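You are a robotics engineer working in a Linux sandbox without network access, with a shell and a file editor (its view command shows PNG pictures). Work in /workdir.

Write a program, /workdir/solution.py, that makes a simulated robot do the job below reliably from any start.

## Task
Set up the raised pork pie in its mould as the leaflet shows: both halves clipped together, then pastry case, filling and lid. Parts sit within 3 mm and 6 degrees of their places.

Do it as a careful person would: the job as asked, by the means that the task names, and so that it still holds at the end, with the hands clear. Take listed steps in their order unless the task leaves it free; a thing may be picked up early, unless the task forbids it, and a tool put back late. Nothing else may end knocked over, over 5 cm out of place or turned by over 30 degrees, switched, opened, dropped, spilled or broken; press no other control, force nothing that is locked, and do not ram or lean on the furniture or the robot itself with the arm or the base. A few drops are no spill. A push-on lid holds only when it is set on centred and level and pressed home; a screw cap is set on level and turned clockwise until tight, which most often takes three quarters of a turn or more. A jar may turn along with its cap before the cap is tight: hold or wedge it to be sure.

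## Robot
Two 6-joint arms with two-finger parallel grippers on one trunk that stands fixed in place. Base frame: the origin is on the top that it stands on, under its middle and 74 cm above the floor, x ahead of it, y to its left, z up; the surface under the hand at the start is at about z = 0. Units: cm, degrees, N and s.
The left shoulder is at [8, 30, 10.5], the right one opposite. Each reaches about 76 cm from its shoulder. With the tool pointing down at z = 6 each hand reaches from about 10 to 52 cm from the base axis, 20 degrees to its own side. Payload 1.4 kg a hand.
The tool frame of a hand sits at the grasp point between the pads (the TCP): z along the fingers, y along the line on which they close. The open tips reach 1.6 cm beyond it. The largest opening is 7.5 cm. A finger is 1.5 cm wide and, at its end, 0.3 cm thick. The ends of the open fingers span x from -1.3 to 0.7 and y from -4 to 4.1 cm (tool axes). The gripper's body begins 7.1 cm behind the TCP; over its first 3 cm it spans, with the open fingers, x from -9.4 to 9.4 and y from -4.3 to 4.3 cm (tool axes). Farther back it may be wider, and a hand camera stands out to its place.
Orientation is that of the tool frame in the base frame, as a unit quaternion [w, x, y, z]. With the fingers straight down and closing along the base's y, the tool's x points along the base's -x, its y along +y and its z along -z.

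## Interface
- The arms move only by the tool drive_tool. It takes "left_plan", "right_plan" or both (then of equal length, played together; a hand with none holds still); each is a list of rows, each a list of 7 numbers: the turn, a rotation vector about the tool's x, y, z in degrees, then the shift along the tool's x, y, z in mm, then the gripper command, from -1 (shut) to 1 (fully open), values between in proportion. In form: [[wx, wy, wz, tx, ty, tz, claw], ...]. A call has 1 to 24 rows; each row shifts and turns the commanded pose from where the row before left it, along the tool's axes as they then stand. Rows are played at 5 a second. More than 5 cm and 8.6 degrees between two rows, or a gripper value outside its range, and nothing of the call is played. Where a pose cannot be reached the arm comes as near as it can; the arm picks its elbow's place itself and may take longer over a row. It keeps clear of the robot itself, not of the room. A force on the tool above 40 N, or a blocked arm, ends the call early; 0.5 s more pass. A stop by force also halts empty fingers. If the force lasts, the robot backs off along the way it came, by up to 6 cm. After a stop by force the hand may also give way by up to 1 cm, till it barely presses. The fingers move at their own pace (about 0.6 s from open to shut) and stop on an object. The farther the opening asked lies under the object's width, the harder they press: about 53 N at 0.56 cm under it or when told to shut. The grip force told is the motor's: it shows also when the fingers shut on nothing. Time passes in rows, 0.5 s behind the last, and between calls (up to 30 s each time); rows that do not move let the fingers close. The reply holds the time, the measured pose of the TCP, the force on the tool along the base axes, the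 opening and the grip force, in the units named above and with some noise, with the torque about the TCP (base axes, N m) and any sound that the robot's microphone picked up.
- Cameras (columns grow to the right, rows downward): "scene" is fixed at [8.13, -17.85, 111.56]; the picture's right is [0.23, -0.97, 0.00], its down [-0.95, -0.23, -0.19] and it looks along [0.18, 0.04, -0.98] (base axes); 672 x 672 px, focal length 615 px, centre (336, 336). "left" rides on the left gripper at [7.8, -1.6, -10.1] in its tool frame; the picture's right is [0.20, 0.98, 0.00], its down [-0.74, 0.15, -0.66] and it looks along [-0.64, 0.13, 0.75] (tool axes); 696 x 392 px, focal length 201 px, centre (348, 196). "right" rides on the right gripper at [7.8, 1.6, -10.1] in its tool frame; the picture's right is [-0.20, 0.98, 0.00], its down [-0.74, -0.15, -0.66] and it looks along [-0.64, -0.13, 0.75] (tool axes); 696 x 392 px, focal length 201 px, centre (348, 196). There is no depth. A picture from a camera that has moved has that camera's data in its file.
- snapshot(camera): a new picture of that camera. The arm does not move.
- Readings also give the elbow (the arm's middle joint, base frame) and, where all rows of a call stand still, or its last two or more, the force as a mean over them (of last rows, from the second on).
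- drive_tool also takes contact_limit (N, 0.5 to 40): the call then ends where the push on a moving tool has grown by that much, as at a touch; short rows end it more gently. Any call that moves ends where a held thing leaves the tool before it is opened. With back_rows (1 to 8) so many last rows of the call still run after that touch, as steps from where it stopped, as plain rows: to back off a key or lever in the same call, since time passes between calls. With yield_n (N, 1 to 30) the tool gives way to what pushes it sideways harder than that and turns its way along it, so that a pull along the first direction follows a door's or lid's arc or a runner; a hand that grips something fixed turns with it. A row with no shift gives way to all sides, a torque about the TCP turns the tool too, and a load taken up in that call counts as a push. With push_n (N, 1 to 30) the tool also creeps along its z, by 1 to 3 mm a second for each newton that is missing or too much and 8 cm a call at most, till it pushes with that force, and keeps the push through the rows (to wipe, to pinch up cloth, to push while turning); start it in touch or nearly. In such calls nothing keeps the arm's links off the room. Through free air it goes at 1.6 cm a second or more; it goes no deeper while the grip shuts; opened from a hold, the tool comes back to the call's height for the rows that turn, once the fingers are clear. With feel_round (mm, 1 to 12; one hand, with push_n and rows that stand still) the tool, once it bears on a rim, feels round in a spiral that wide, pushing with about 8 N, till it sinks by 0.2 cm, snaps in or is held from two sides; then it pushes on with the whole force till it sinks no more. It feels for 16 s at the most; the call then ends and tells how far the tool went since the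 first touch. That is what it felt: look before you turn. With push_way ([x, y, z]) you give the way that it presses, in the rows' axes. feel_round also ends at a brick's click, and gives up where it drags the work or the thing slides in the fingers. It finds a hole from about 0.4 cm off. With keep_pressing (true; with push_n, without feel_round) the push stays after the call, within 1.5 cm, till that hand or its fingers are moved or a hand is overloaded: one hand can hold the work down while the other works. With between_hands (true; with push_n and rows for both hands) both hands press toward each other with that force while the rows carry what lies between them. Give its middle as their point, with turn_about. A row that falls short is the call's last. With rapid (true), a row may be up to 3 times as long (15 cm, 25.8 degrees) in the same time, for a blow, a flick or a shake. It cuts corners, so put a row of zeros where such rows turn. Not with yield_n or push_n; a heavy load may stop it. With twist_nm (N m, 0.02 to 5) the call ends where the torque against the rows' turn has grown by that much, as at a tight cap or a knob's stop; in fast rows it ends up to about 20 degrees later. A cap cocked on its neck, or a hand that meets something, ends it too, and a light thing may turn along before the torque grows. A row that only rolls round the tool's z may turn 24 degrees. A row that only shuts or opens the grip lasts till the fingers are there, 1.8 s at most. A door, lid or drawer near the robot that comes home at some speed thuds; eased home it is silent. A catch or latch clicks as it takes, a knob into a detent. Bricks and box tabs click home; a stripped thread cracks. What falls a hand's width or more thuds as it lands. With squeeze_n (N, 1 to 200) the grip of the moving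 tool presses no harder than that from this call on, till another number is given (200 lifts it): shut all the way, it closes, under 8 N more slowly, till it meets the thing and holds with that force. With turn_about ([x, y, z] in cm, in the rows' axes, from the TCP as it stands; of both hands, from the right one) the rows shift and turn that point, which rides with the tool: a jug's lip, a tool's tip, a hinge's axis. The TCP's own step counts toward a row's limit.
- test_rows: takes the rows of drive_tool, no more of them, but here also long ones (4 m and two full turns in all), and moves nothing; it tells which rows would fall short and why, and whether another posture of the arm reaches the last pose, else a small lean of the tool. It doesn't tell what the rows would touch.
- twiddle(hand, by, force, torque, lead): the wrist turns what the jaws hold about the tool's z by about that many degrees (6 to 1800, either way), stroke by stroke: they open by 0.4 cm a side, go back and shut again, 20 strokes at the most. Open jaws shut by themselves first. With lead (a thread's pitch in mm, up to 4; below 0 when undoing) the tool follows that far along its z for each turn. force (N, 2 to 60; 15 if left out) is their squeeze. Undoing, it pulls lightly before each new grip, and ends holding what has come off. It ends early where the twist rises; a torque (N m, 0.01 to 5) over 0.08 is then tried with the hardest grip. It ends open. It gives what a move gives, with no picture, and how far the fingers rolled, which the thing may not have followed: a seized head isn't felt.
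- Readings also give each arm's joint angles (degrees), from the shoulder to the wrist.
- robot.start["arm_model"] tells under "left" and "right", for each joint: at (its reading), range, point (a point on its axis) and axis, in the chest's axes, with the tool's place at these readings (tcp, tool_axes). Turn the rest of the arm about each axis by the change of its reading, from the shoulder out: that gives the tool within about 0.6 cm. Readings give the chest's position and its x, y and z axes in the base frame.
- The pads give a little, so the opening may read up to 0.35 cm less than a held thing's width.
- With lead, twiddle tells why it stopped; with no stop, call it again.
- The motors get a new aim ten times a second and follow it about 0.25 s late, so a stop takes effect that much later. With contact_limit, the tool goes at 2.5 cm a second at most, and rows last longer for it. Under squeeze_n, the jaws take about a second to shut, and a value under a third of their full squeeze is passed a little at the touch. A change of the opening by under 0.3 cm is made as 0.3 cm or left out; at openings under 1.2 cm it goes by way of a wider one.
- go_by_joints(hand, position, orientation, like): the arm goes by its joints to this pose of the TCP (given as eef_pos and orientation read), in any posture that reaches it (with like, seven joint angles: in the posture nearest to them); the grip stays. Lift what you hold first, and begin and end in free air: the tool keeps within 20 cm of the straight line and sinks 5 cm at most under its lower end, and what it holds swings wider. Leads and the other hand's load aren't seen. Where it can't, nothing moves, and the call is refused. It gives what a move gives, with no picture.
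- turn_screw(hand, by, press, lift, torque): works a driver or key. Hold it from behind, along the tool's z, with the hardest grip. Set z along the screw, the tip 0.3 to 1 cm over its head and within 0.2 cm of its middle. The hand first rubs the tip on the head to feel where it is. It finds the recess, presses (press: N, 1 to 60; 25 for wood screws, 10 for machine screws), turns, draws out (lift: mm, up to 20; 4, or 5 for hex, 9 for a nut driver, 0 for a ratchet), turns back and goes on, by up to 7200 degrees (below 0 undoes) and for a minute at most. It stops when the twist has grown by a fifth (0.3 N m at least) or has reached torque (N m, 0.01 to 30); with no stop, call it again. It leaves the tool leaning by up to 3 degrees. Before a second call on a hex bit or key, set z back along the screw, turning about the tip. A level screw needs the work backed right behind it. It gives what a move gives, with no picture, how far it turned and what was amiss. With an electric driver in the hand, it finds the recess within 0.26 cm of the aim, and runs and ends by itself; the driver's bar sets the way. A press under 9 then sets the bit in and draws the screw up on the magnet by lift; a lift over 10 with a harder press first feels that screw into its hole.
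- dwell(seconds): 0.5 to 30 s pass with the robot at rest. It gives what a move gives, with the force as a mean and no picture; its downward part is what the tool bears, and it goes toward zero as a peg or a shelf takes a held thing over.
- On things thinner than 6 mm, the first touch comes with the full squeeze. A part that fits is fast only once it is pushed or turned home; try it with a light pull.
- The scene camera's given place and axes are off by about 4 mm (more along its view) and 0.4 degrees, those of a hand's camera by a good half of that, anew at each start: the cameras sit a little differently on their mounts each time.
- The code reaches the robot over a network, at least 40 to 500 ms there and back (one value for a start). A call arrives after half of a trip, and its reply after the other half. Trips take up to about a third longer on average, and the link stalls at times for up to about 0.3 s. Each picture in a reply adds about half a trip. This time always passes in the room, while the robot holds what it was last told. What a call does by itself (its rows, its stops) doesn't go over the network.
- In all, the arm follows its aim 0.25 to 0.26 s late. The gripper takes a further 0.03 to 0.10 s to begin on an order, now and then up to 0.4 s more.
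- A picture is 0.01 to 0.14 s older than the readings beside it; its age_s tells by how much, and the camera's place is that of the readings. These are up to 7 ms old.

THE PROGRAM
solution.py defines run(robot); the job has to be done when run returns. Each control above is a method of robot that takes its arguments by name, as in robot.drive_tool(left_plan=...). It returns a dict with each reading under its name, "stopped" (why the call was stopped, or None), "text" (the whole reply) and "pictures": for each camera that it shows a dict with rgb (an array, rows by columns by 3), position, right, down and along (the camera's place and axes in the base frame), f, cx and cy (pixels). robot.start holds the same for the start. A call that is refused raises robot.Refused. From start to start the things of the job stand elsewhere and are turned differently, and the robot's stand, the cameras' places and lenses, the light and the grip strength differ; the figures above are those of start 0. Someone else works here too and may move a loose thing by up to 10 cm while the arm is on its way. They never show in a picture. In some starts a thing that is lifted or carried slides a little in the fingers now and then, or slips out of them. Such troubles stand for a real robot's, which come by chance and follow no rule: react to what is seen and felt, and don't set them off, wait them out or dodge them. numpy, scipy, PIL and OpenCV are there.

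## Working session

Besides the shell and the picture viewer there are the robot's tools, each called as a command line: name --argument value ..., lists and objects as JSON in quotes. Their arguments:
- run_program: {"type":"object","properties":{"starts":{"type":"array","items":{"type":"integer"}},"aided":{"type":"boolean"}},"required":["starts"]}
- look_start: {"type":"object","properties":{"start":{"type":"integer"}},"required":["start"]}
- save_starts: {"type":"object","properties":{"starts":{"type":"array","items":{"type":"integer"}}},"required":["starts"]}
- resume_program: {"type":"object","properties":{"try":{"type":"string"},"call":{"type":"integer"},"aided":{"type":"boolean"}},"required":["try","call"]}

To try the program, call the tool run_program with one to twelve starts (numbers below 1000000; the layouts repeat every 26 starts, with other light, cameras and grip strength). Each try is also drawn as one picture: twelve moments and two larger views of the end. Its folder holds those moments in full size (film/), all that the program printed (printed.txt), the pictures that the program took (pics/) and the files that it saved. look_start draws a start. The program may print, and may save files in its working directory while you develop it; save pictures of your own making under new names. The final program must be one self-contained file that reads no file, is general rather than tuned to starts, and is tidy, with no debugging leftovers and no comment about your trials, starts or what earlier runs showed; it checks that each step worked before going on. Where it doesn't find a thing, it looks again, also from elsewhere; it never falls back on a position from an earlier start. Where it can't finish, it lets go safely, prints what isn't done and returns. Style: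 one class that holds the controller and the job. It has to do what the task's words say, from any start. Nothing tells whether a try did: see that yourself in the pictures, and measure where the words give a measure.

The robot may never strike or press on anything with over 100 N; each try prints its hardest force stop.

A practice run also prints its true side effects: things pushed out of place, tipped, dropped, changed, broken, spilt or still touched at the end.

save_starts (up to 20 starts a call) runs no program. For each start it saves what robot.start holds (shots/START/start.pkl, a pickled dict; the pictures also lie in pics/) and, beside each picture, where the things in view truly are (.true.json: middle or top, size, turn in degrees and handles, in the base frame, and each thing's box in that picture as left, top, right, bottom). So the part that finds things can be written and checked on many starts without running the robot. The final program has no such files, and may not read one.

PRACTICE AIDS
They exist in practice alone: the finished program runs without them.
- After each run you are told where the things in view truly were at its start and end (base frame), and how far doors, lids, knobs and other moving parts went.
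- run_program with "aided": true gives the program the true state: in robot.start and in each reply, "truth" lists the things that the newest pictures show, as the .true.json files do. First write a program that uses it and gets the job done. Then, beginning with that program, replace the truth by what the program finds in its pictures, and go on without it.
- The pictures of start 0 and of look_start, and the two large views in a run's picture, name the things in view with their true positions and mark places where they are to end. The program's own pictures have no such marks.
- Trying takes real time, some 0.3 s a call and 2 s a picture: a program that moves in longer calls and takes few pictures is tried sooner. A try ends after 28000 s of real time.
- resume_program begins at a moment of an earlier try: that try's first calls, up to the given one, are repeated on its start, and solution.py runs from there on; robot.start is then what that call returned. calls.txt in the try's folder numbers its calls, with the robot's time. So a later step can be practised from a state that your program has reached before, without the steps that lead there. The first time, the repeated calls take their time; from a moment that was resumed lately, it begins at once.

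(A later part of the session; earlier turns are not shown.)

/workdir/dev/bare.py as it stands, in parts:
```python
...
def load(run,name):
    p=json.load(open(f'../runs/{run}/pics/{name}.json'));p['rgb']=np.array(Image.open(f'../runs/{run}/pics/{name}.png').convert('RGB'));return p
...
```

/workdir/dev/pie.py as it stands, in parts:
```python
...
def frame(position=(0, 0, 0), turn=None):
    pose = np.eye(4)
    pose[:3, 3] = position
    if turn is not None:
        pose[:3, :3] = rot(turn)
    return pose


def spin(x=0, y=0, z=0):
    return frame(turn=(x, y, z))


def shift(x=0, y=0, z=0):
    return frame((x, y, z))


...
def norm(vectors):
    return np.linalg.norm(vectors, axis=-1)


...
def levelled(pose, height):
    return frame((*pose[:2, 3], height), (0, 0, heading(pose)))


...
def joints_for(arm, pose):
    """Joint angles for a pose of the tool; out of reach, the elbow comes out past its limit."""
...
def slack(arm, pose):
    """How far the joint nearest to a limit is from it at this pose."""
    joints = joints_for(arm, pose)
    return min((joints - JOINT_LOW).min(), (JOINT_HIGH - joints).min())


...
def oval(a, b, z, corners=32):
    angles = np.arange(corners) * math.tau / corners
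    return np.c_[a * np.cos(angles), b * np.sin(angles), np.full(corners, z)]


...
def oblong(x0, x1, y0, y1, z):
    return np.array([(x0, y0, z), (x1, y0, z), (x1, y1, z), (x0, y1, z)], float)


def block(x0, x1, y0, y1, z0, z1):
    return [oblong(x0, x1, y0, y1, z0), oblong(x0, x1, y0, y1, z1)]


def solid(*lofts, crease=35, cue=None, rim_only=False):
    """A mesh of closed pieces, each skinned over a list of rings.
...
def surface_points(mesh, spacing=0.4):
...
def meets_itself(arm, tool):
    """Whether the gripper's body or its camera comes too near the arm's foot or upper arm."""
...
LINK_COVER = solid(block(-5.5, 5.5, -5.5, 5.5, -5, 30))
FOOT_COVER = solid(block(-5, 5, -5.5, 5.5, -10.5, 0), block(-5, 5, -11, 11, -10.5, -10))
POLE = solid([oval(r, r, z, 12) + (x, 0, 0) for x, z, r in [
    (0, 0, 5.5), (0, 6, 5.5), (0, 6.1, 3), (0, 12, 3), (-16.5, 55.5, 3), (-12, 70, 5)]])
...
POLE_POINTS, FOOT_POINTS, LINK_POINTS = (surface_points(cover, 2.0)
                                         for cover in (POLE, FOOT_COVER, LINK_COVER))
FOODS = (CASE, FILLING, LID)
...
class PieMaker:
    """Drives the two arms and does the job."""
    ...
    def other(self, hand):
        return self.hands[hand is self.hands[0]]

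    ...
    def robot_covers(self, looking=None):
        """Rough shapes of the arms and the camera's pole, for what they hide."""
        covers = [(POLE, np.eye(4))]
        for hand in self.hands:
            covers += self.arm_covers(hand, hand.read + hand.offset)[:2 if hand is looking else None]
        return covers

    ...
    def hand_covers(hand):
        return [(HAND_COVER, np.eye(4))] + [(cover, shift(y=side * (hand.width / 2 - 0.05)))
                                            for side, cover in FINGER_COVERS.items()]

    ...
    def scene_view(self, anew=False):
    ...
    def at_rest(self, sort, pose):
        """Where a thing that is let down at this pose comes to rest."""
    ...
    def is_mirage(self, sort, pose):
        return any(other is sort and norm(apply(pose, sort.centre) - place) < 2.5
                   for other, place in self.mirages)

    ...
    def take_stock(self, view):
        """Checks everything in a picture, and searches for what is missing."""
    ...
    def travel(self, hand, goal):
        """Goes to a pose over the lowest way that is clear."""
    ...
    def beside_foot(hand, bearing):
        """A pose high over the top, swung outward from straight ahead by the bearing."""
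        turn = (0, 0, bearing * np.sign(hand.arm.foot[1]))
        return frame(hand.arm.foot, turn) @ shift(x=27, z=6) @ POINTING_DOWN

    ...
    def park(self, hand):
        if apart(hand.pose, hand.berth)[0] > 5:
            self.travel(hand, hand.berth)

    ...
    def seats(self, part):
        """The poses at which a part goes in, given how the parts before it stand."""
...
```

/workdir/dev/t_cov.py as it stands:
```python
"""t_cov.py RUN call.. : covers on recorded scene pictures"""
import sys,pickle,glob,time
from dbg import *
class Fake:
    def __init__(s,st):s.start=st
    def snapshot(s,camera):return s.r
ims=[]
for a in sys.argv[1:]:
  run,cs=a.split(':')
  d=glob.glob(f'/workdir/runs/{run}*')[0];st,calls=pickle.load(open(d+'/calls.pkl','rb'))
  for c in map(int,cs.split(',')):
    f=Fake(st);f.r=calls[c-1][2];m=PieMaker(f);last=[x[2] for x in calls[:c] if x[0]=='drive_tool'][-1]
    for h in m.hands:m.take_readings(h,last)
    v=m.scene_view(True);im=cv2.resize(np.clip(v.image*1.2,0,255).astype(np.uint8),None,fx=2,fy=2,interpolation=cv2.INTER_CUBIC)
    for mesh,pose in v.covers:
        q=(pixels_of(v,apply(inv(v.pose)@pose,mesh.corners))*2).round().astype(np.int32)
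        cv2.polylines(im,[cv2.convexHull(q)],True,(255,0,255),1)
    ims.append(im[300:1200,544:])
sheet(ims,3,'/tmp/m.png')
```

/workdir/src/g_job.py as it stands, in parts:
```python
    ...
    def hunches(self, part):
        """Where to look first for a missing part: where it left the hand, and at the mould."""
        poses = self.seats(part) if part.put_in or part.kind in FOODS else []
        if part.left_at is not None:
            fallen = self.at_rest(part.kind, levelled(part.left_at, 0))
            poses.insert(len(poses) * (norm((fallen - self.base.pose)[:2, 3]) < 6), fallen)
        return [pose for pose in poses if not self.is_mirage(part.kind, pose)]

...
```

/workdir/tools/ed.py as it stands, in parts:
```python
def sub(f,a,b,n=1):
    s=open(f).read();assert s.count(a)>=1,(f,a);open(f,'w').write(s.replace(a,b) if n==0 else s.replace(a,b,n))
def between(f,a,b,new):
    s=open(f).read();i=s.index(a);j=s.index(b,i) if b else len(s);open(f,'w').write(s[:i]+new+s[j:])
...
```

View /tmp/m.png

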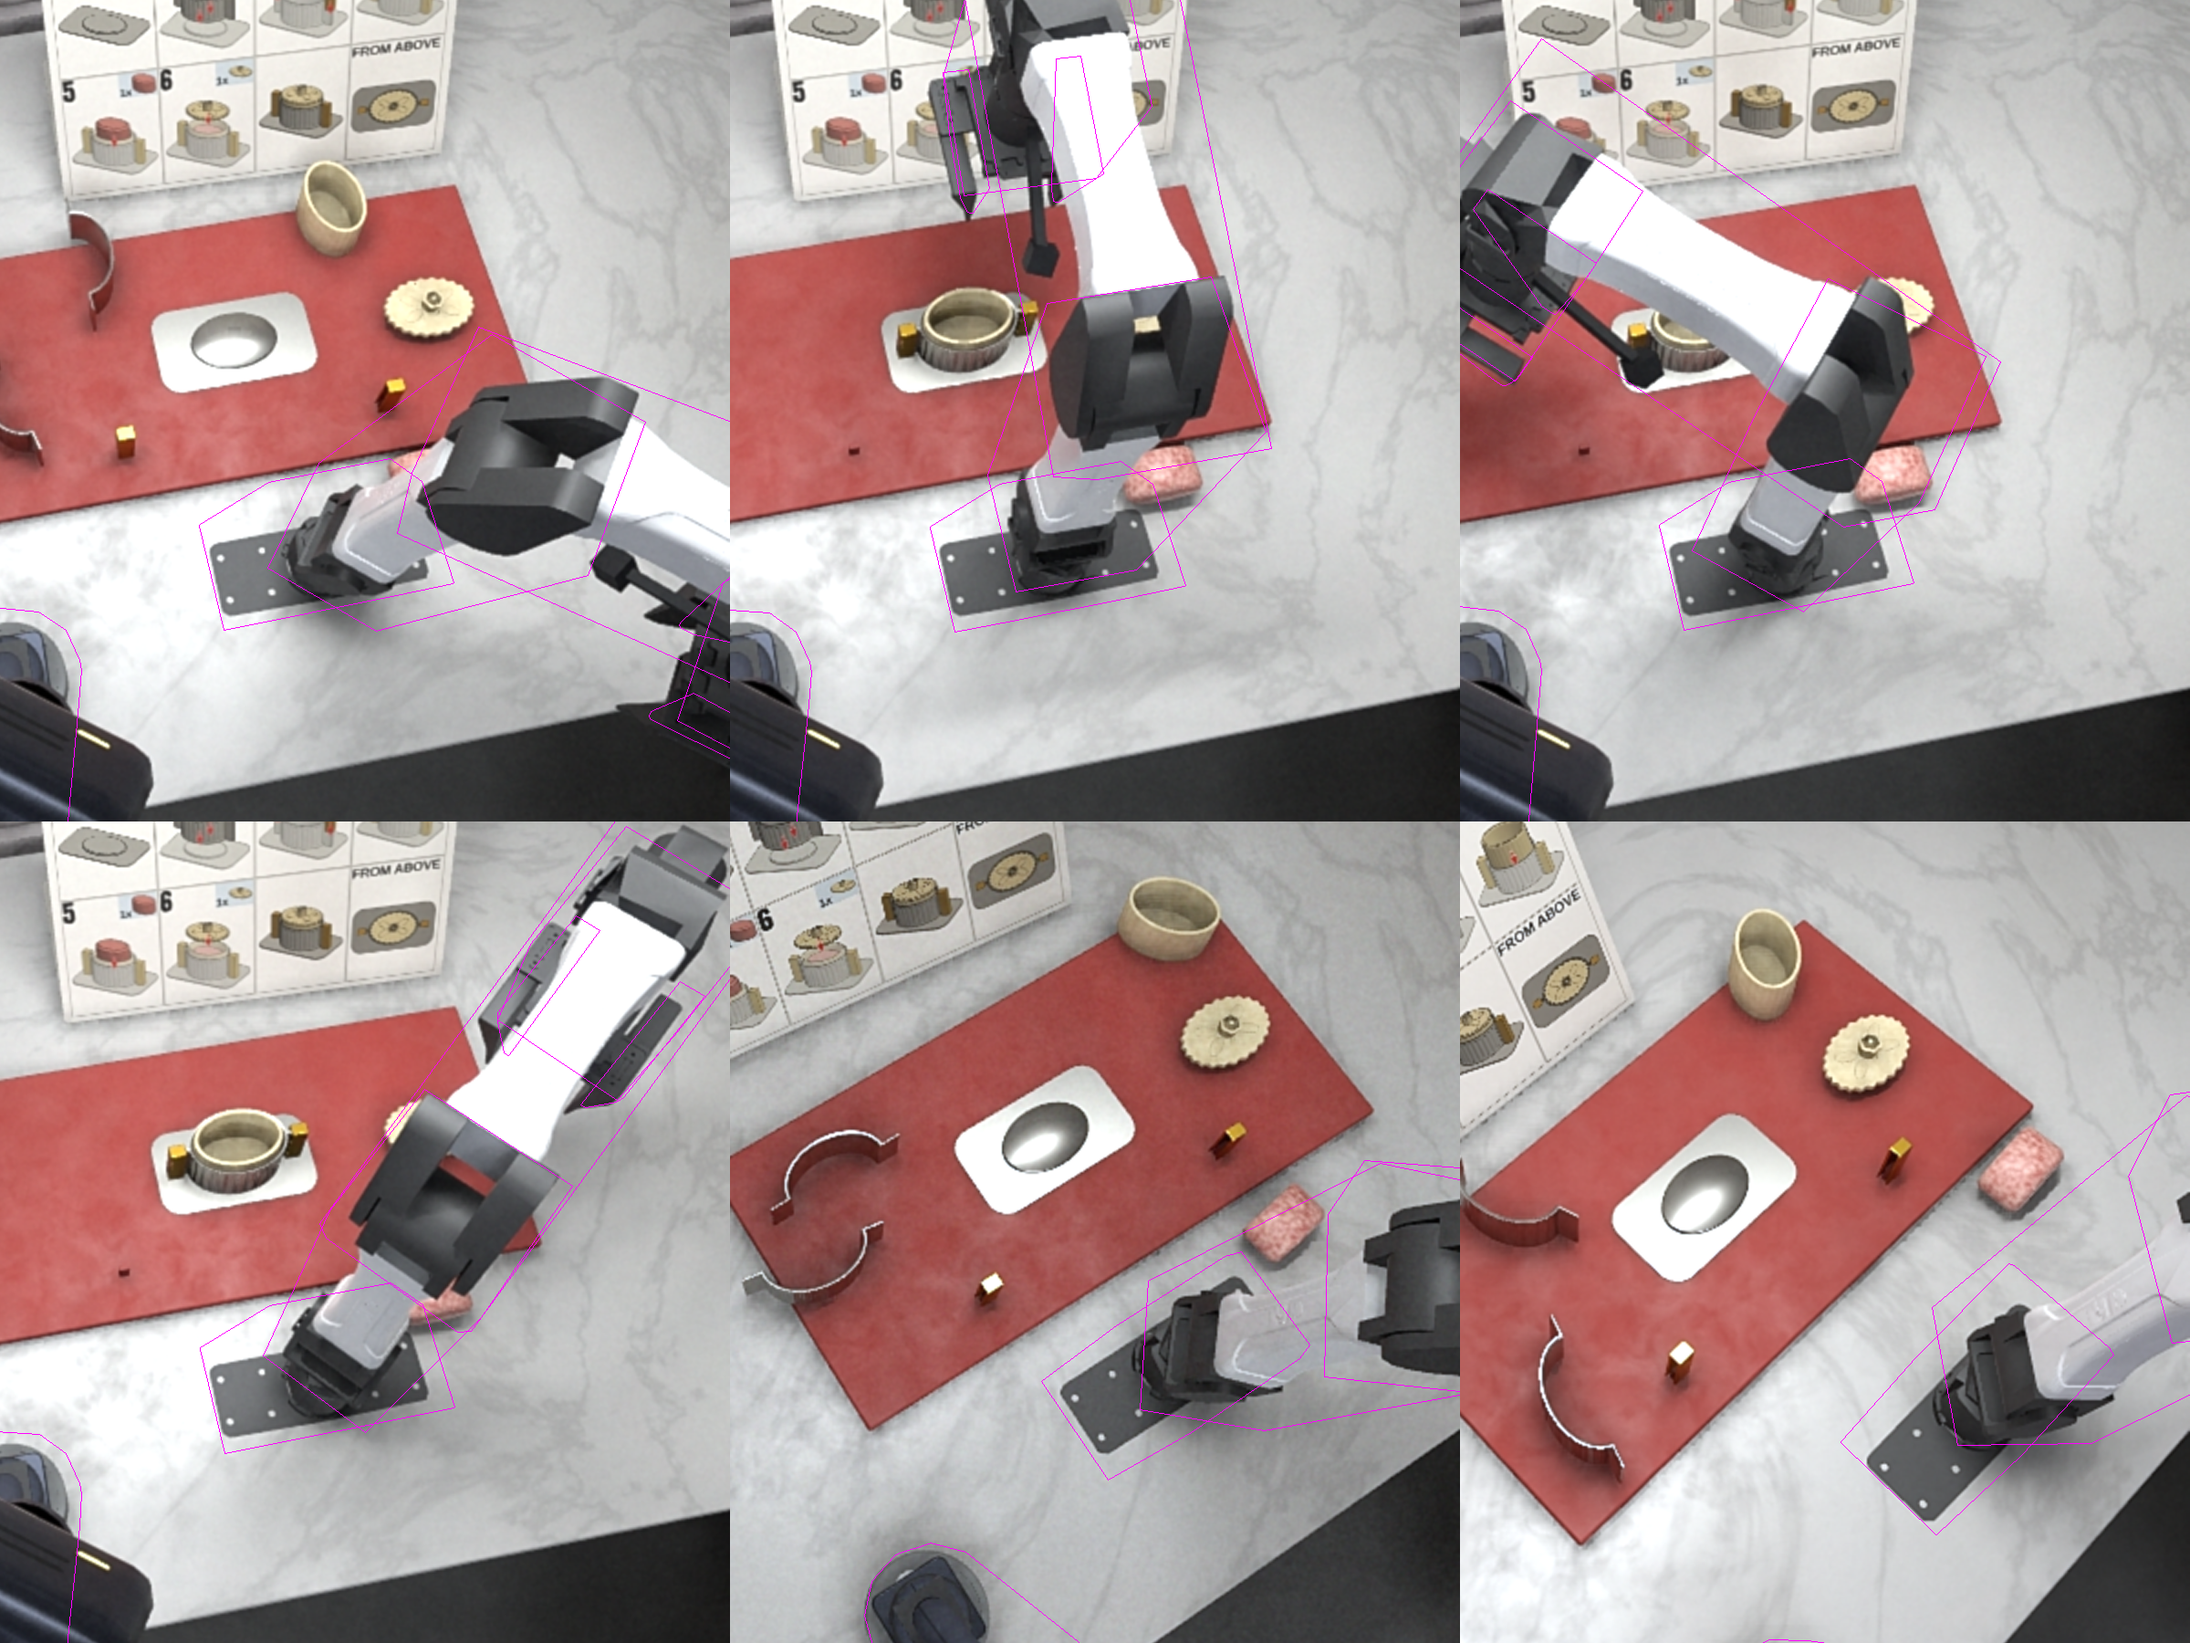

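```bash
cd /workdir; cp -r src /tmp/src_ctx11a; sed -n 1,150p src/b_shapes.py; grep -n "LINK_COVER\|FOOT_COVER\|LINK_POINTS\|FOOT_POINTS" src/*; cat tools/ed.py build.sh
```

```text
# ---------------------------------------------------------------- shapes

def oval(a, b, z, corners=32):
    angles = np.arange(corners) * math.tau / corners
    return np.c_[a * np.cos(angles), b * np.sin(angles), np.full(corners, z)]


def ovals(*sizes):
    return [oval(*size) for size in sizes]


def rounded(a, b, z, radius):
    angles = np.radians(np.concatenate([90 * k + np.linspace(0, 90, 5) for k in range(4)]))
    signs = np.repeat([(1, 1), (-1, 1), (-1, -1), (1, -1)], 5, axis=0)
    points = signs * (a - radius, b - radius) + radius * np.c_[np.cos(angles), np.sin(angles)]
    return np.c_[points, np.full(20, z)]


def oblong(x0, x1, y0, y1, z):
    return np.array([(x0, y0, z), (x1, y0, z), (x1, y1, z), (x0, y1, z)], float)


def block(x0, x1, y0, y1, z0, z1):
    return [oblong(x0, x1, y0, y1, z0), oblong(x0, x1, y0, y1, z1)]


def solid(*lofts, crease=35, cue=None, rim_only=False):
    """A mesh of closed pieces, each skinned over a list of rings.

    The cue rates the colours on both sides of an edge in a picture as this thing's border.
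    """
    corners, faces = np.zeros((0, 3)), np.zeros((0, 3), int)
    for rings in lofts:
        n, points = len(rings[0]), np.vstack(rings)
        last = len(points) - n
        skin = [(0, i + 1, i) for i in range(1, n - 1)]
        skin += [(last, last + i, last + i + 1) for i in range(1, n - 1)]
        for a in range(last):
            b = a - a % n + (a + 1) % n
            skin += [(a, b, b + n), (a, b + n, a + n)]
        skin = np.array(skin)
        if np.linalg.det(points[skin]).sum() < 0:
            skin = skin[:, ::-1]
        corners, faces = np.vstack([corners, points]), np.vstack([faces, skin + len(corners)])
    a, b, c = corners[faces].transpose(1, 0, 2)
    normals = unit(np.cross(b - a, c - a))
    neighbours = {}
    for index, face in enumerate(faces.tolist()):
        for i in range(3):
            neighbours.setdefault(tuple(sorted((face[i], face[i - 1]))), []).append(index)
    edges, sides = np.array(list(neighbours)), np.array(list(neighbours.values()))
    flatness = (normals[sides[:, 0]] * normals[sides[:, 1]]).sum(1)
    bent = flatness < 0.99999
    middle = (corners.min(0) + corners.max(0)) / 2
    return Record(corners=corners, faces=faces, normals=normals, levels=(normals * a).sum(1),
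                  edges=edges[bent], sides=sides[bent], cue=cue, rim_only=rim_only,
                  sharp=flatness[bent] < math.cos(math.radians(crease)),
                  middle=middle, size=np.ptp(corners, axis=0), radius=norm(corners - middle).max())


def squashed(mesh, axis, ratio):
    stretch = np.eye(3) + (ratio - 1) * np.outer(axis, axis)
    corners = mesh.middle + (mesh.corners - mesh.middle) @ stretch
    normals = unit(mesh.normals @ np.linalg.inv(stretch))
    levels = (normals * corners[mesh.faces[:, 0]]).sum(1)
    return Record(**{**vars(mesh), 'corners': corners, 'normals': normals, 'levels': levels})


def surface_points(mesh, spacing=0.4):
    points = []
    for a, b, c in mesh.corners[mesh.faces]:
        steps = np.linspace(0, 1, int(max(norm(b - a), norm(c - a)) / spacing * 1.5) + 2)
        u, v = (grid.ravel()[:, None] for grid in np.meshgrid(steps, steps))
        points.append(a + u * (b - a) + u * v * (c - b))
    points = np.vstack(points)
    return points[np.unique(np.round(points / spacing), axis=0, return_index=True)[1]]


def redness(colour):
    return (colour[..., 0] - np.maximum(colour[..., 1], colour[..., 2])) / (colour[..., 0] + 12)


def yellowness(colour):
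    return (np.minimum(colour[..., 0], colour[..., 1]) - colour[..., 2]) / (colour[..., 0] + 12)


def is_red(colour):
    return ramp(redness(colour), 0.24, 0.36)


def is_pastry(colour):
    return ramp(yellowness(colour), 0.07, 0.12) * ramp(redness(colour), 0.28, 0.18)


def is_meat(colour):
    red = redness(colour)
    return ramp(red, 0.08, 0.14) * ramp(red, 0.41, 0.33) * ramp(yellowness(colour), 0.12, 0.07)


def is_brass(colour):
    return ramp(yellowness(colour), 0.1, 0.2)


def is_steel(colour):
    return 1 - is_pastry(colour)


def board_border(inside, outside):
    darker = ramp(outside[..., 0] / (inside[..., 0] + 1), 0.85, 0.72)
    return is_red(inside) * np.maximum(1 - is_red(outside), darker)


def plate_border(inside, outside):
    return (1 - is_red(inside)) * (0.3 + 0.7 * is_red(outside))


def meat_border(inside, outside):
    paler = ramp((inside[..., 1] + 8) / (outside[..., 1] + 8), 1.08, 1.3)
    return np.maximum(is_meat(inside) * (1 - 0.7 * is_meat(outside)), paler * is_red(outside))


def finger_border(inside, outside):
    return ramp(inside.max(-1), 110, 80) * ramp(outside.max(-1) - inside.max(-1), 10, 30)


def half_mesh():
    angles = np.linspace(0, math.pi, 21)[1:-1]
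    inner = [(6.6, 0), (4.5, 0), *zip(4.5 * np.cos(angles), 3.1 * np.sin(angles))]
    outer = [(6.6, 0.2), (4.7, 0.2), *zip(4.7 * np.cos(angles), 3.3 * np.sin(angles))]
    inner += [(-4.5, 0), (-6.6, 0)]
    outer += [(-4.7, 0.2), (-6.6, 0.2)]
    return solid([np.array([(*i, 0), (*o, 0), (*o, 5.2), (*i, 5.2)]) for i, o in zip(inner, outer)])


def clip_mesh():
    """A capped channel, open toward -x, whose jaws taper at the foot."""
    outer = [(-0.8, 0.6), (0.8, 0.6), (0.8, -0.6), (-0.8, -0.6)]
    inner = [(-0.8, 0.3, 0.5), (0.5, 0.3, 0.2), (0.5, -0.3, 0.2), (-0.8, -0.3, 0.5)]
    return solid([np.array([i, (*o, 0), (*o, 5.3), (*i[:2], 5.3)]) for i, o in zip(inner, outer)],
                 block(-0.8, 0.8, -0.6, 0.6, 5.3, 5.6))


def lid_mesh():
    """A plug under a fluted disc with a six-sided chimney."""
    def flutes(z):
        return np.where(np.arange(48)[:, None] % 2, oval(4.32, 2.92, z, 48), oval(4.59, 3.19, z, 48))

    return solid([oval(3.8, 2.4, 0, 48), oval(3.8, 2.4, 0.7, 48), flutes(0.7), flutes(1.3),
                  oval(0.5, 0.5, 1.3, 48)],
                 [oval(r, r, z, 6) for r, z in [(0.97, 1.3), (0.97, 2.8), (0.64, 2.8), (0.64, 1.31)]],
src/b_shapes.py:272:LINK_COVER = solid(block(-5.5, 5.5, -5.5, 5.5, -5, 30))
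src/b_shapes.py:273:FOOT_COVER = solid(block(-5, 5, -5.5, 5.5, -10.5, 0), block(-5, 5, -11, 11, -10.5, -10))
src/d_see.py:11:POLE_POINTS, FOOT_POINTS, LINK_POINTS = (surface_points(cover, 2.0)
src/d_see.py:12:                                         for cover in (POLE, FOOT_COVER, LINK_COVER))
src/d_see.py:102:        return ([(FOOT_COVER, frame(hand.arm.foot)), (LINK_COVER, upper), (LINK_COVER, fore)]
src/e_move.py:153:        clouds += [apply(link, LINK_POINTS) for link in links[:2]] + [other.arm.foot + FOOT_POINTS]
src/e_move.py:154:        clouds.append(apply(tool @ shift(x=-1, z=-26), LINK_POINTS * (1.8, 1, 1)))
def sub(f,a,b,n=1):
    s=open(f).read();assert s.count(a)>=1,(f,a);open(f,'w').write(s.replace(a,b) if n==0 else s.replace(a,b,n))
def between(f,a,b,new):
    s=open(f).read();i=s.index(a);j=s.index(b,i) if b else len(s);open(f,'w').write(s[:i]+new+s[j:])
A,B,C,D,E,F,G=['/workdir/src/'+n+'.py' for n in 'a_geometry b_shapes c_vision d_see e_move f_plan g_job'.split()];H='/workdir/dev/harness.py'
#!/bin/sh
cd /workdir/src && cat [a-z]_*.py > ../dev/pie.py
```

```bash
cd /workdir; PYTHONPATH=tools python3 - <<'EOF'
from ed import *
sub(B,'''LINK_COVER = solid(block(-5.5, 5.5, -5.5, 5.5, -5, 30))
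FOOT_COVER = solid(block(-5, 5, -5.5, 5.5, -10.5, 0), block(-5, 5, -11, 11, -10.5, -10))
''','''UPPER_ARM = solid(block(-3.3, 3.3, -3.3, 3.3, -3.5, 29))
FOREARM = solid([oblong(x - half, x + half, -wide, wide, z) for x, half, wide, z in [
    (0, 2, 4.2, -3.3), (-1.6, 4.8, 4.8, 1), (-3.5, 5.2, 4.8, 5), (-4.5, 3.5, 4, 9), (0, 4, 4.2, 29)]])
FOOT = solid(block(-4.5, 4.5, -4.5, 4.5, -10.5, 0), block(-4, 4, -10.4, 10.4, -10.5, -9.5))
''')
sub(D,'''POLE_POINTS, FOOT_POINTS, LINK_POINTS = (surface_points(cover, 2.0)
                                         for cover in (POLE, FOOT_COVER, LINK_COVER))
''','''POLE_POINTS, FOOT_POINTS, LINK_POINTS = (
    surface_points(mesh, 2.0) for mesh in (POLE, FOOT, solid(block(-5.5, 5.5, -5.5, 5.5, -5, 30))))
''')
sub(D,"[(FOOT_COVER, frame(hand.arm.foot)), (LINK_COVER, upper), (LINK_COVER, fore)]","[(FOOT, frame(hand.arm.foot)), (UPPER_ARM, upper), (FOREARM, fore)]")
EOF
./build.sh; cd dev; export OMP_NUM_THREADS=1; python3 t_cov.py 032_start106:7,204,207,211 032_start129:7 032_start104:7; python3 -c "
import cv2;im=cv2.imread('/tmp/m.png');cv2.imwrite('/tmp/m.png',cv2.resize(im,None,fx=.75,fy=.75,interpolation=cv2.INTER_AREA))"
```

```text
(no output)
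```

View /tmp/m.png

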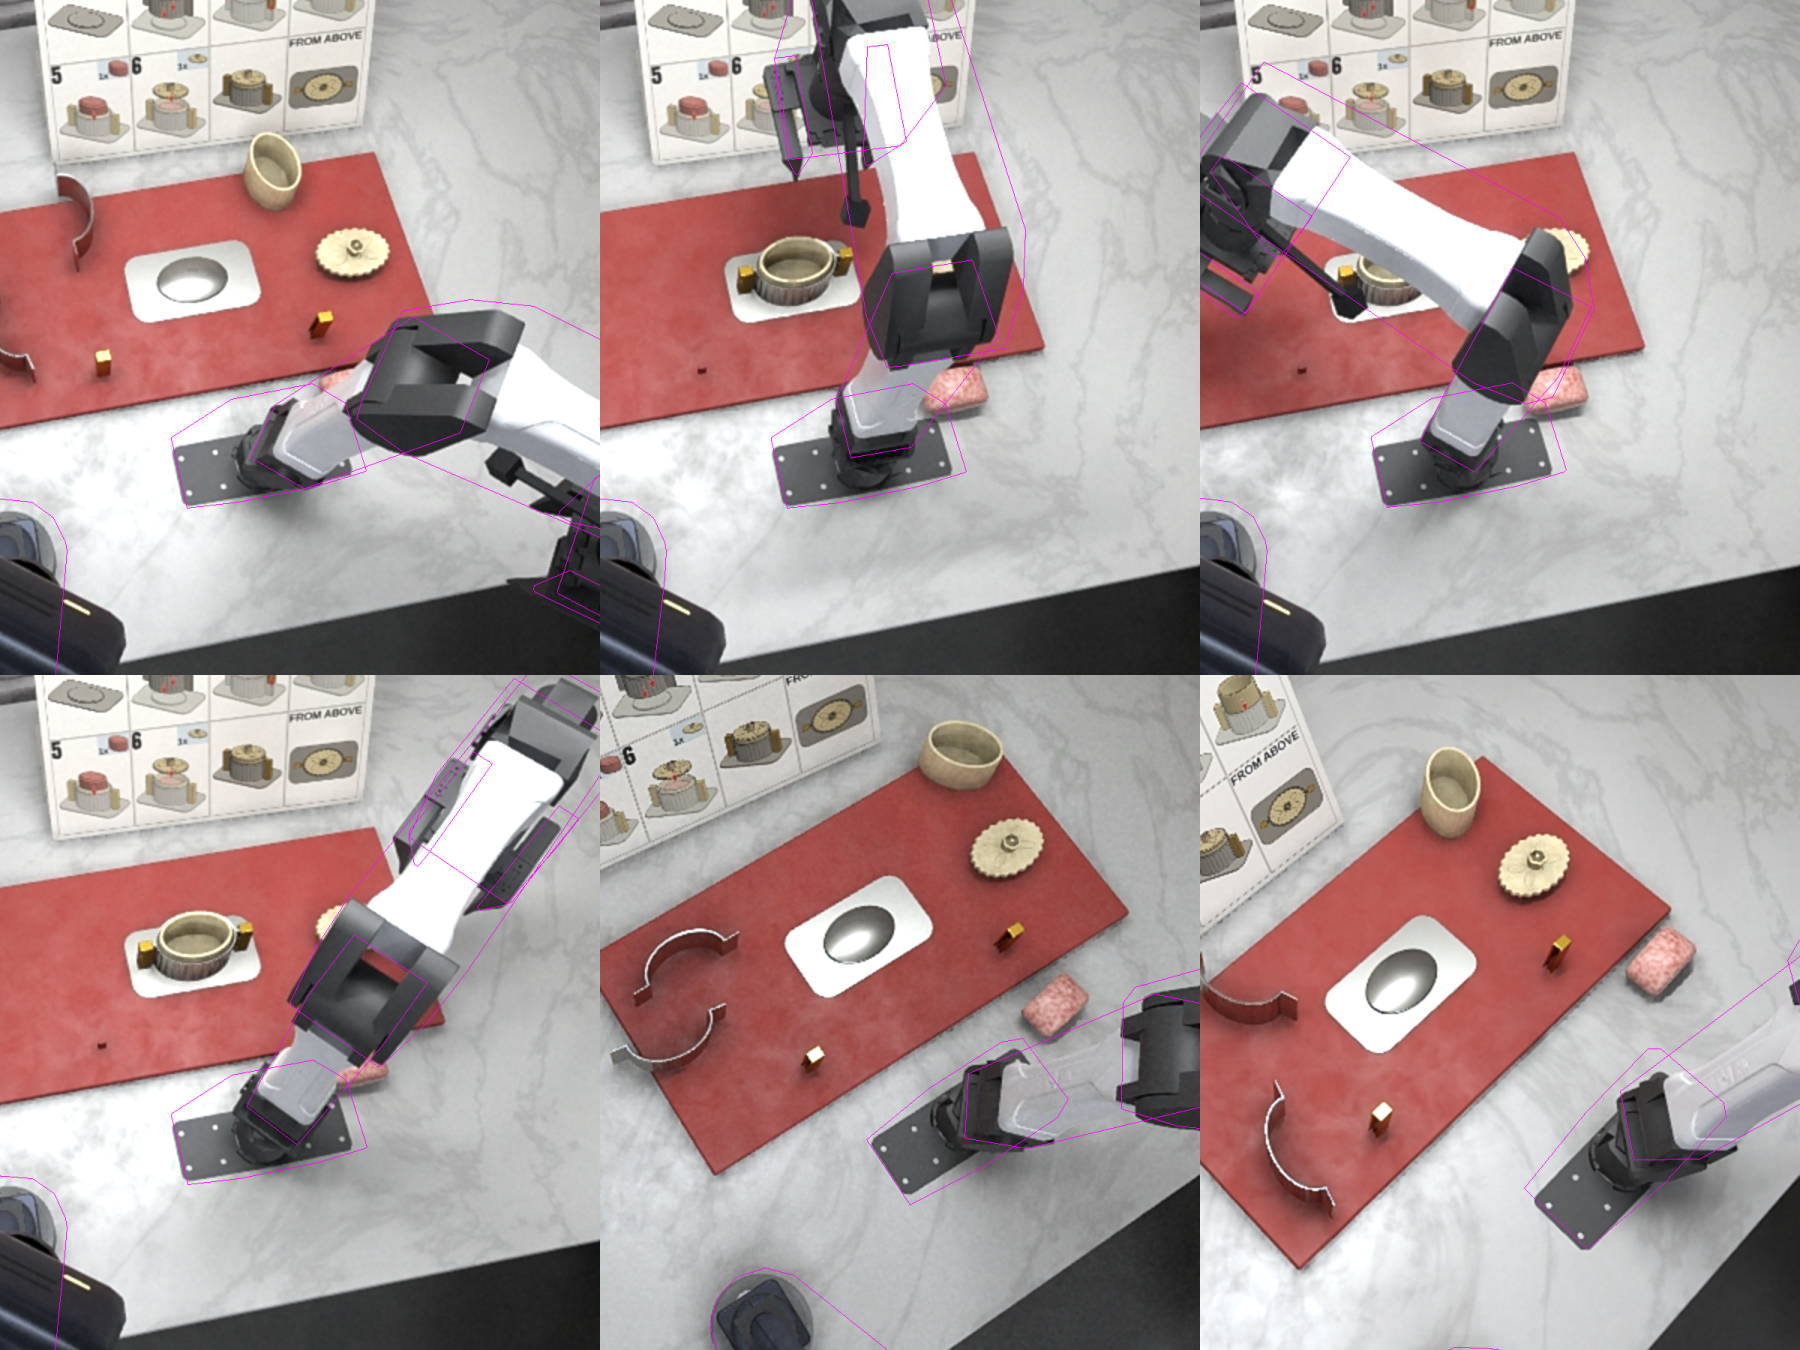

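```bash
cd /workdir; PYTHONPATH=tools python3 - <<'EOF'
from ed import *
between(B,"FOREARM = solid(","POLE = solid(",'''FOREARM = solid([oblong(x - half, x + half, -wide, wide, z) for x, half, wide, z in [
    (0, 1.2, 4, -3), (-1.6, 4.6, 4.6, 1), (-3.5, 5, 4.8, 5), (-4.5, 3.5, 4, 9), (0, 4, 4.2, 29)]])
FOOT = solid([oval(4.7, 4.7, z, 8) for z in (-10.5, 0)])
FOOT_PLATE = solid(block(-4, 4, -10.4, 10.4, -10.5, -9.5))
''')
sub(D,'''        return ([(FOOT, frame(hand.arm.foot)), (UPPER_ARM, upper), (FOREARM, fore)]
                + [(mesh, tool @ at) for mesh, at in self.hand_covers(hand)])
''','''        foot = frame(hand.arm.foot)
        return ([(FOOT_PLATE, foot), (FOOT, foot), (UPPER_ARM, upper), (FOREARM, fore)]
                + [(mesh, tool @ at) for mesh, at in self.hand_covers(hand)])
''')
sub(D,"[:2 if hand is looking else None]","[:3 if hand is looking else None]")
EOF
./build.sh; cd dev; export OMP_NUM_THREADS=1; python3 t_find.py 032_start106 filling 7 204 207 211 217; python3 t_find.py 032_start129 filling 7
cat > t_berth.py <<'EOF'
"""which parking postures show the true places of the parts, over all shots"""
import sys,pickle,json,glob,os
from dbg import *
class Fake:
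    def __init__(s,st):s.start=st
    def snapshot(s,camera):return s.start
cams=[];spots=[]
for d in sorted(glob.glob('../shots/*'),key=lambda d:int(d.split('/')[-1])):
    s=int(d.split('/')[-1]);st=pickle.load(open(d+'/start.pkl','rb'));th=json.load(open(d+'/pics/000_scene.true.json'))['things']
    m=PieMaker(Fake(st));v=m.snapshot('scene');cams.append((s,v,m))
    print(s,s%26,v.pose[:3,3].round(),[(t['name'].split()[1],np.round(t['centre'][:2]).tolist()) for t in th if t['name'].split()[1] in('half','filling','case') and t['centre'][0]<19])
EOF
python3 t_berth.py
```

```text
7 rating 0.12 sup 0.36 shown 0.89 tint 0.32 [ 41.03 -13.48   3.45] 0
204 rating 0.47 sup 0.76 shown 0.37 tint 1.00 [ 10.96 -41.43   2.31] 90
207 rating 0.51 sup 0.75 shown 0.41 tint 1.00 [ 10.85 -41.42   2.31] 90
211 rating 0.27 sup 0.53 shown 0.30 tint 1.00 [ 12.35 -42.38   2.8 ] 84
217 rating 0.06 sup 0.18 shown 0.34 tint 0.60 [ 26.57 -44.72   4.25] 0
7 rating 0.62 sup 0.62 shown 0.94 tint 1.00 [ 10.91 -45.08   2.31] 90
0 0 [  8. -18. 112.] [('filling', [17.0, -48.0])]
1 1 [  4.   1. 102.] []
2 2 [-12. -15. 108.] [('filling', [12.0, -42.0])]
3 3 [-36.  54. 106.] []
4 4 [ -0. -21. 110.] []
5 5 [ -5.   4. 113.] [('half', [13.0, -15.0])]
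6 6 [ -1. -14. 135.] []
7 7 [ 10.  -5. 102.] []
8 8 [-6. 50. 77.] []
9 9 [  6.   7. 100.] []
10 10 [ -1.  -6. 112.] []
11 11 [  3.   5. 111.] [('filling', [16.0, -42.0])]
12 12 [-43.  55. 102.] []
13 13 [ -4.   7. 109.] [('filling', [19.0, -54.0])]
14 14 [-13. -13. 108.] [('filling', [19.0, -28.0])]
15 15 [-5.  2. 98.] []
16 16 [  1.   3. 116.] []
17 17 [  4.   2. 100.] []
18 18 [11. 19. 98.] []
19 19 [  5.   1. 100.] []
20 20 [-13.  -4. 113.] [('half', [16.0, -2.0])]
21 21 [13. 22. 98.] []
22 22 [ -1. -40. 106.] []
23 23 [  0.   1. 100.] [('filling', [15.0, -20.0])]
24 24 [ -1.   0. 108.] []
25 25 [  3. -40. 110.] [('filling', [11.0, -46.0])]
26 0 [  6.  10. 107.] [('filling', [17.0, -48.0])]
27 1 [-8. -9. 98.] []
28 2 [ -0.  -8. 111.] [('filling', [12.0, -42.0])]
29 3 [ -3. -39. 139.] []
30 4 [  8.  13. 107.] []
31 5 [-18.   6. 146.] [('half', [13.0, -15.0])]
32 6 [  8.  -3. 102.] []
33 7 [ 9. 17. 99.] []
34 8 [-5. 40. 88.] []
35 9 [ 15.  19. 100.] []
36 10 [  2.   5. 111.] []
37 11 [ -1.  15. 107.] [('filling', [16.0, -42.0])]
38 12 [-99. 109. 149.] []
39 13 [  2.  -7. 113.] [('filling', [19.0, -54.0])]
43 17 [-3.  7. 97.] []
44 18 [-9. 43. 78.] []
46 20 [ -4.  -9. 116.] [('half', [16.0, -2.0])]
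47 21 [17. 27. 97.] []
49 23 [  1.  -3. 100.] [('filling', [15.0, -20.0])]
50 24 [  2.  -9. 110.] []
53 1 [-6.  5. 99.] []
57 5 [-28. -92.  66.] [('half', [13.0, -15.0])]
62 10 [ -2.   7. 109.] []
63 11 [ -0.  10. 109.] [('filling', [16.0, -42.0])]
65 13 [-10. -47. 143.] [('filling', [19.0, -54.0])]
69 17 [ 12.   3. 101.] []
70 18 [ 10.   3. 102.] []
72 20 [  0.   3. 115.] [('half', [16.0, -2.0])]
73 21 [ 14.  14. 100.] []
75 23 [  9.  16. 100.] [('filling', [15.0, -20.0])]
76 24 [  1.   9. 107.] []
79 1 [  0.   8. 101.] []
83 5 [ -2. -24. 116.] [('half', [13.0, -15.0])]
88 10 [ -2.  10. 109.] []
```

```bash
cd /workdir; PYTHONPATH=tools python3 - <<'EOF'
from ed import *
between(G,"    def hunches(","            self.take_stock(self.scene_view())\n            if part.pose is None:",'''    def hunches(self, part):
        """Where to look first for a part that is missing after it left the hand."""
        if part.left_at is None:
            return []
        poses = self.seats(part) if part.put_in or part.kind in FOODS else []
        fallen = self.at_rest(part.kind, levelled(part.left_at, 0))
        poses.insert(len(poses) * (norm((fallen - self.base.pose)[:2, 3]) < 6), fallen)
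        return [pose for pose in poses if not self.is_mirage(part.kind, pose)]

    def hunt(self, part):
        """Looks for a missing part with the arms elsewhere: from above, and from the hands.

        A hand is rolled a quarter turn, so that its wide picture takes in the arm's own foot.
        """
        for hand, bearing in itertools.product(self.hands, (50, 0, -50)):
            self.park(self.other(hand))
            self.travel(hand, shift(z=2) @ self.beside_foot(hand, bearing) @ spin(z=90))
''')
EOF
./build.sh; grep -n "def hunt" -A20 src/g_job.py; cd dev; python3 - <<'EOF'
import pickle
from dbg import *
class Fake:
    def __init__(s,st):s.start=st
m=PieMaker(Fake(pickle.load(open('../shots/2/start.pkl','rb'))))
for h in m.hands:
  for b in (50,0,-50):
    for z in (0,2,4):
      p=shift(z=z)@m.beside_foot(h,b)@spin(z=90);print(h.side,b,z,joints_for(h.arm,p).round(),round(slack(h.arm,p)),meets_itself(h.arm,p))
EOF
```

```text
275:    def hunt(self, part):
276-        """Looks for a missing part with the arms elsewhere: from above, and from the hands.
277-
278-        A hand is rolled a quarter turn, so that its wide picture takes in the arm's own foot.
279-        """
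280-        for hand, bearing in itertools.product(self.hands, (50, 0, -50)):
281-            self.park(self.other(hand))
282-            self.travel(hand, shift(z=2) @ self.beside_foot(hand, bearing) @ spin(z=90))
283-            self.take_stock(self.scene_view())
284-            if part.pose is None:
285-                found = self.search(self.look(hand), part, hand.pose[:3, 3], 25)
286-                part.pose = found.pose if found and found.rating >= 0.4 else None
287-            if part.pose is not None:
288-                return
289-        self.mirages.clear()
290-        if part is not self.base and part.put_in:
291-            print(f'The {part.kind.name} was let go in its place, and shows nowhere else.')
292-            part.pose, part.placed, part.doubts = self.seats(part)[0], True, 2
293-        raise Setback(f'the {part.kind.name} is not in sight')
294-
295-    def to_do(self):
right 50 0 [-59.   1.  95.  85.  -0.  81.] 3 False
right 50 2 [-59.   2.  89.  89.  -0.  81.] -1 False
right 50 4 [-59.   3.  83.  94.  -0.  81.] -6 False
right 0 0 [-9.  1. 95. 85. -0. 81.] 3 False
right 0 2 [-9.  2. 89. 89. -0. 81.] -1 False
right 0 4 [-9.  3. 83. 94. -0. 81.] -6 False
right -50 0 [41.  1. 95. 85. -0. 81.] 3 False
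right -50 2 [41.  2. 89. 89. -0. 81.] -1 False
right -50 4 [41.  3. 83. 94. -0. 81.] -6 False
left 50 0 [41.  1. 95. 85. -0. 81.] 3 False
left 50 2 [41.  2. 89. 89. -0. 81.] -1 False
left 50 4 [41.  3. 83. 94. -0. 81.] -6 False
left 0 0 [-9.  1. 95. 85. -0. 81.] 3 False
left 0 2 [-9.  2. 89. 89. -0. 81.] -1 False
left 0 4 [-9.  3. 83. 94. -0. 81.] -6 False
left -50 0 [-59.   1.  95.  85.  -0.  81.] 3 False
left -50 2 [-59.   2.  89.  89.  -0.  81.] -1 False
left -50 4 [-59.   3.  83.  94.  -0.  81.] -6 False
```

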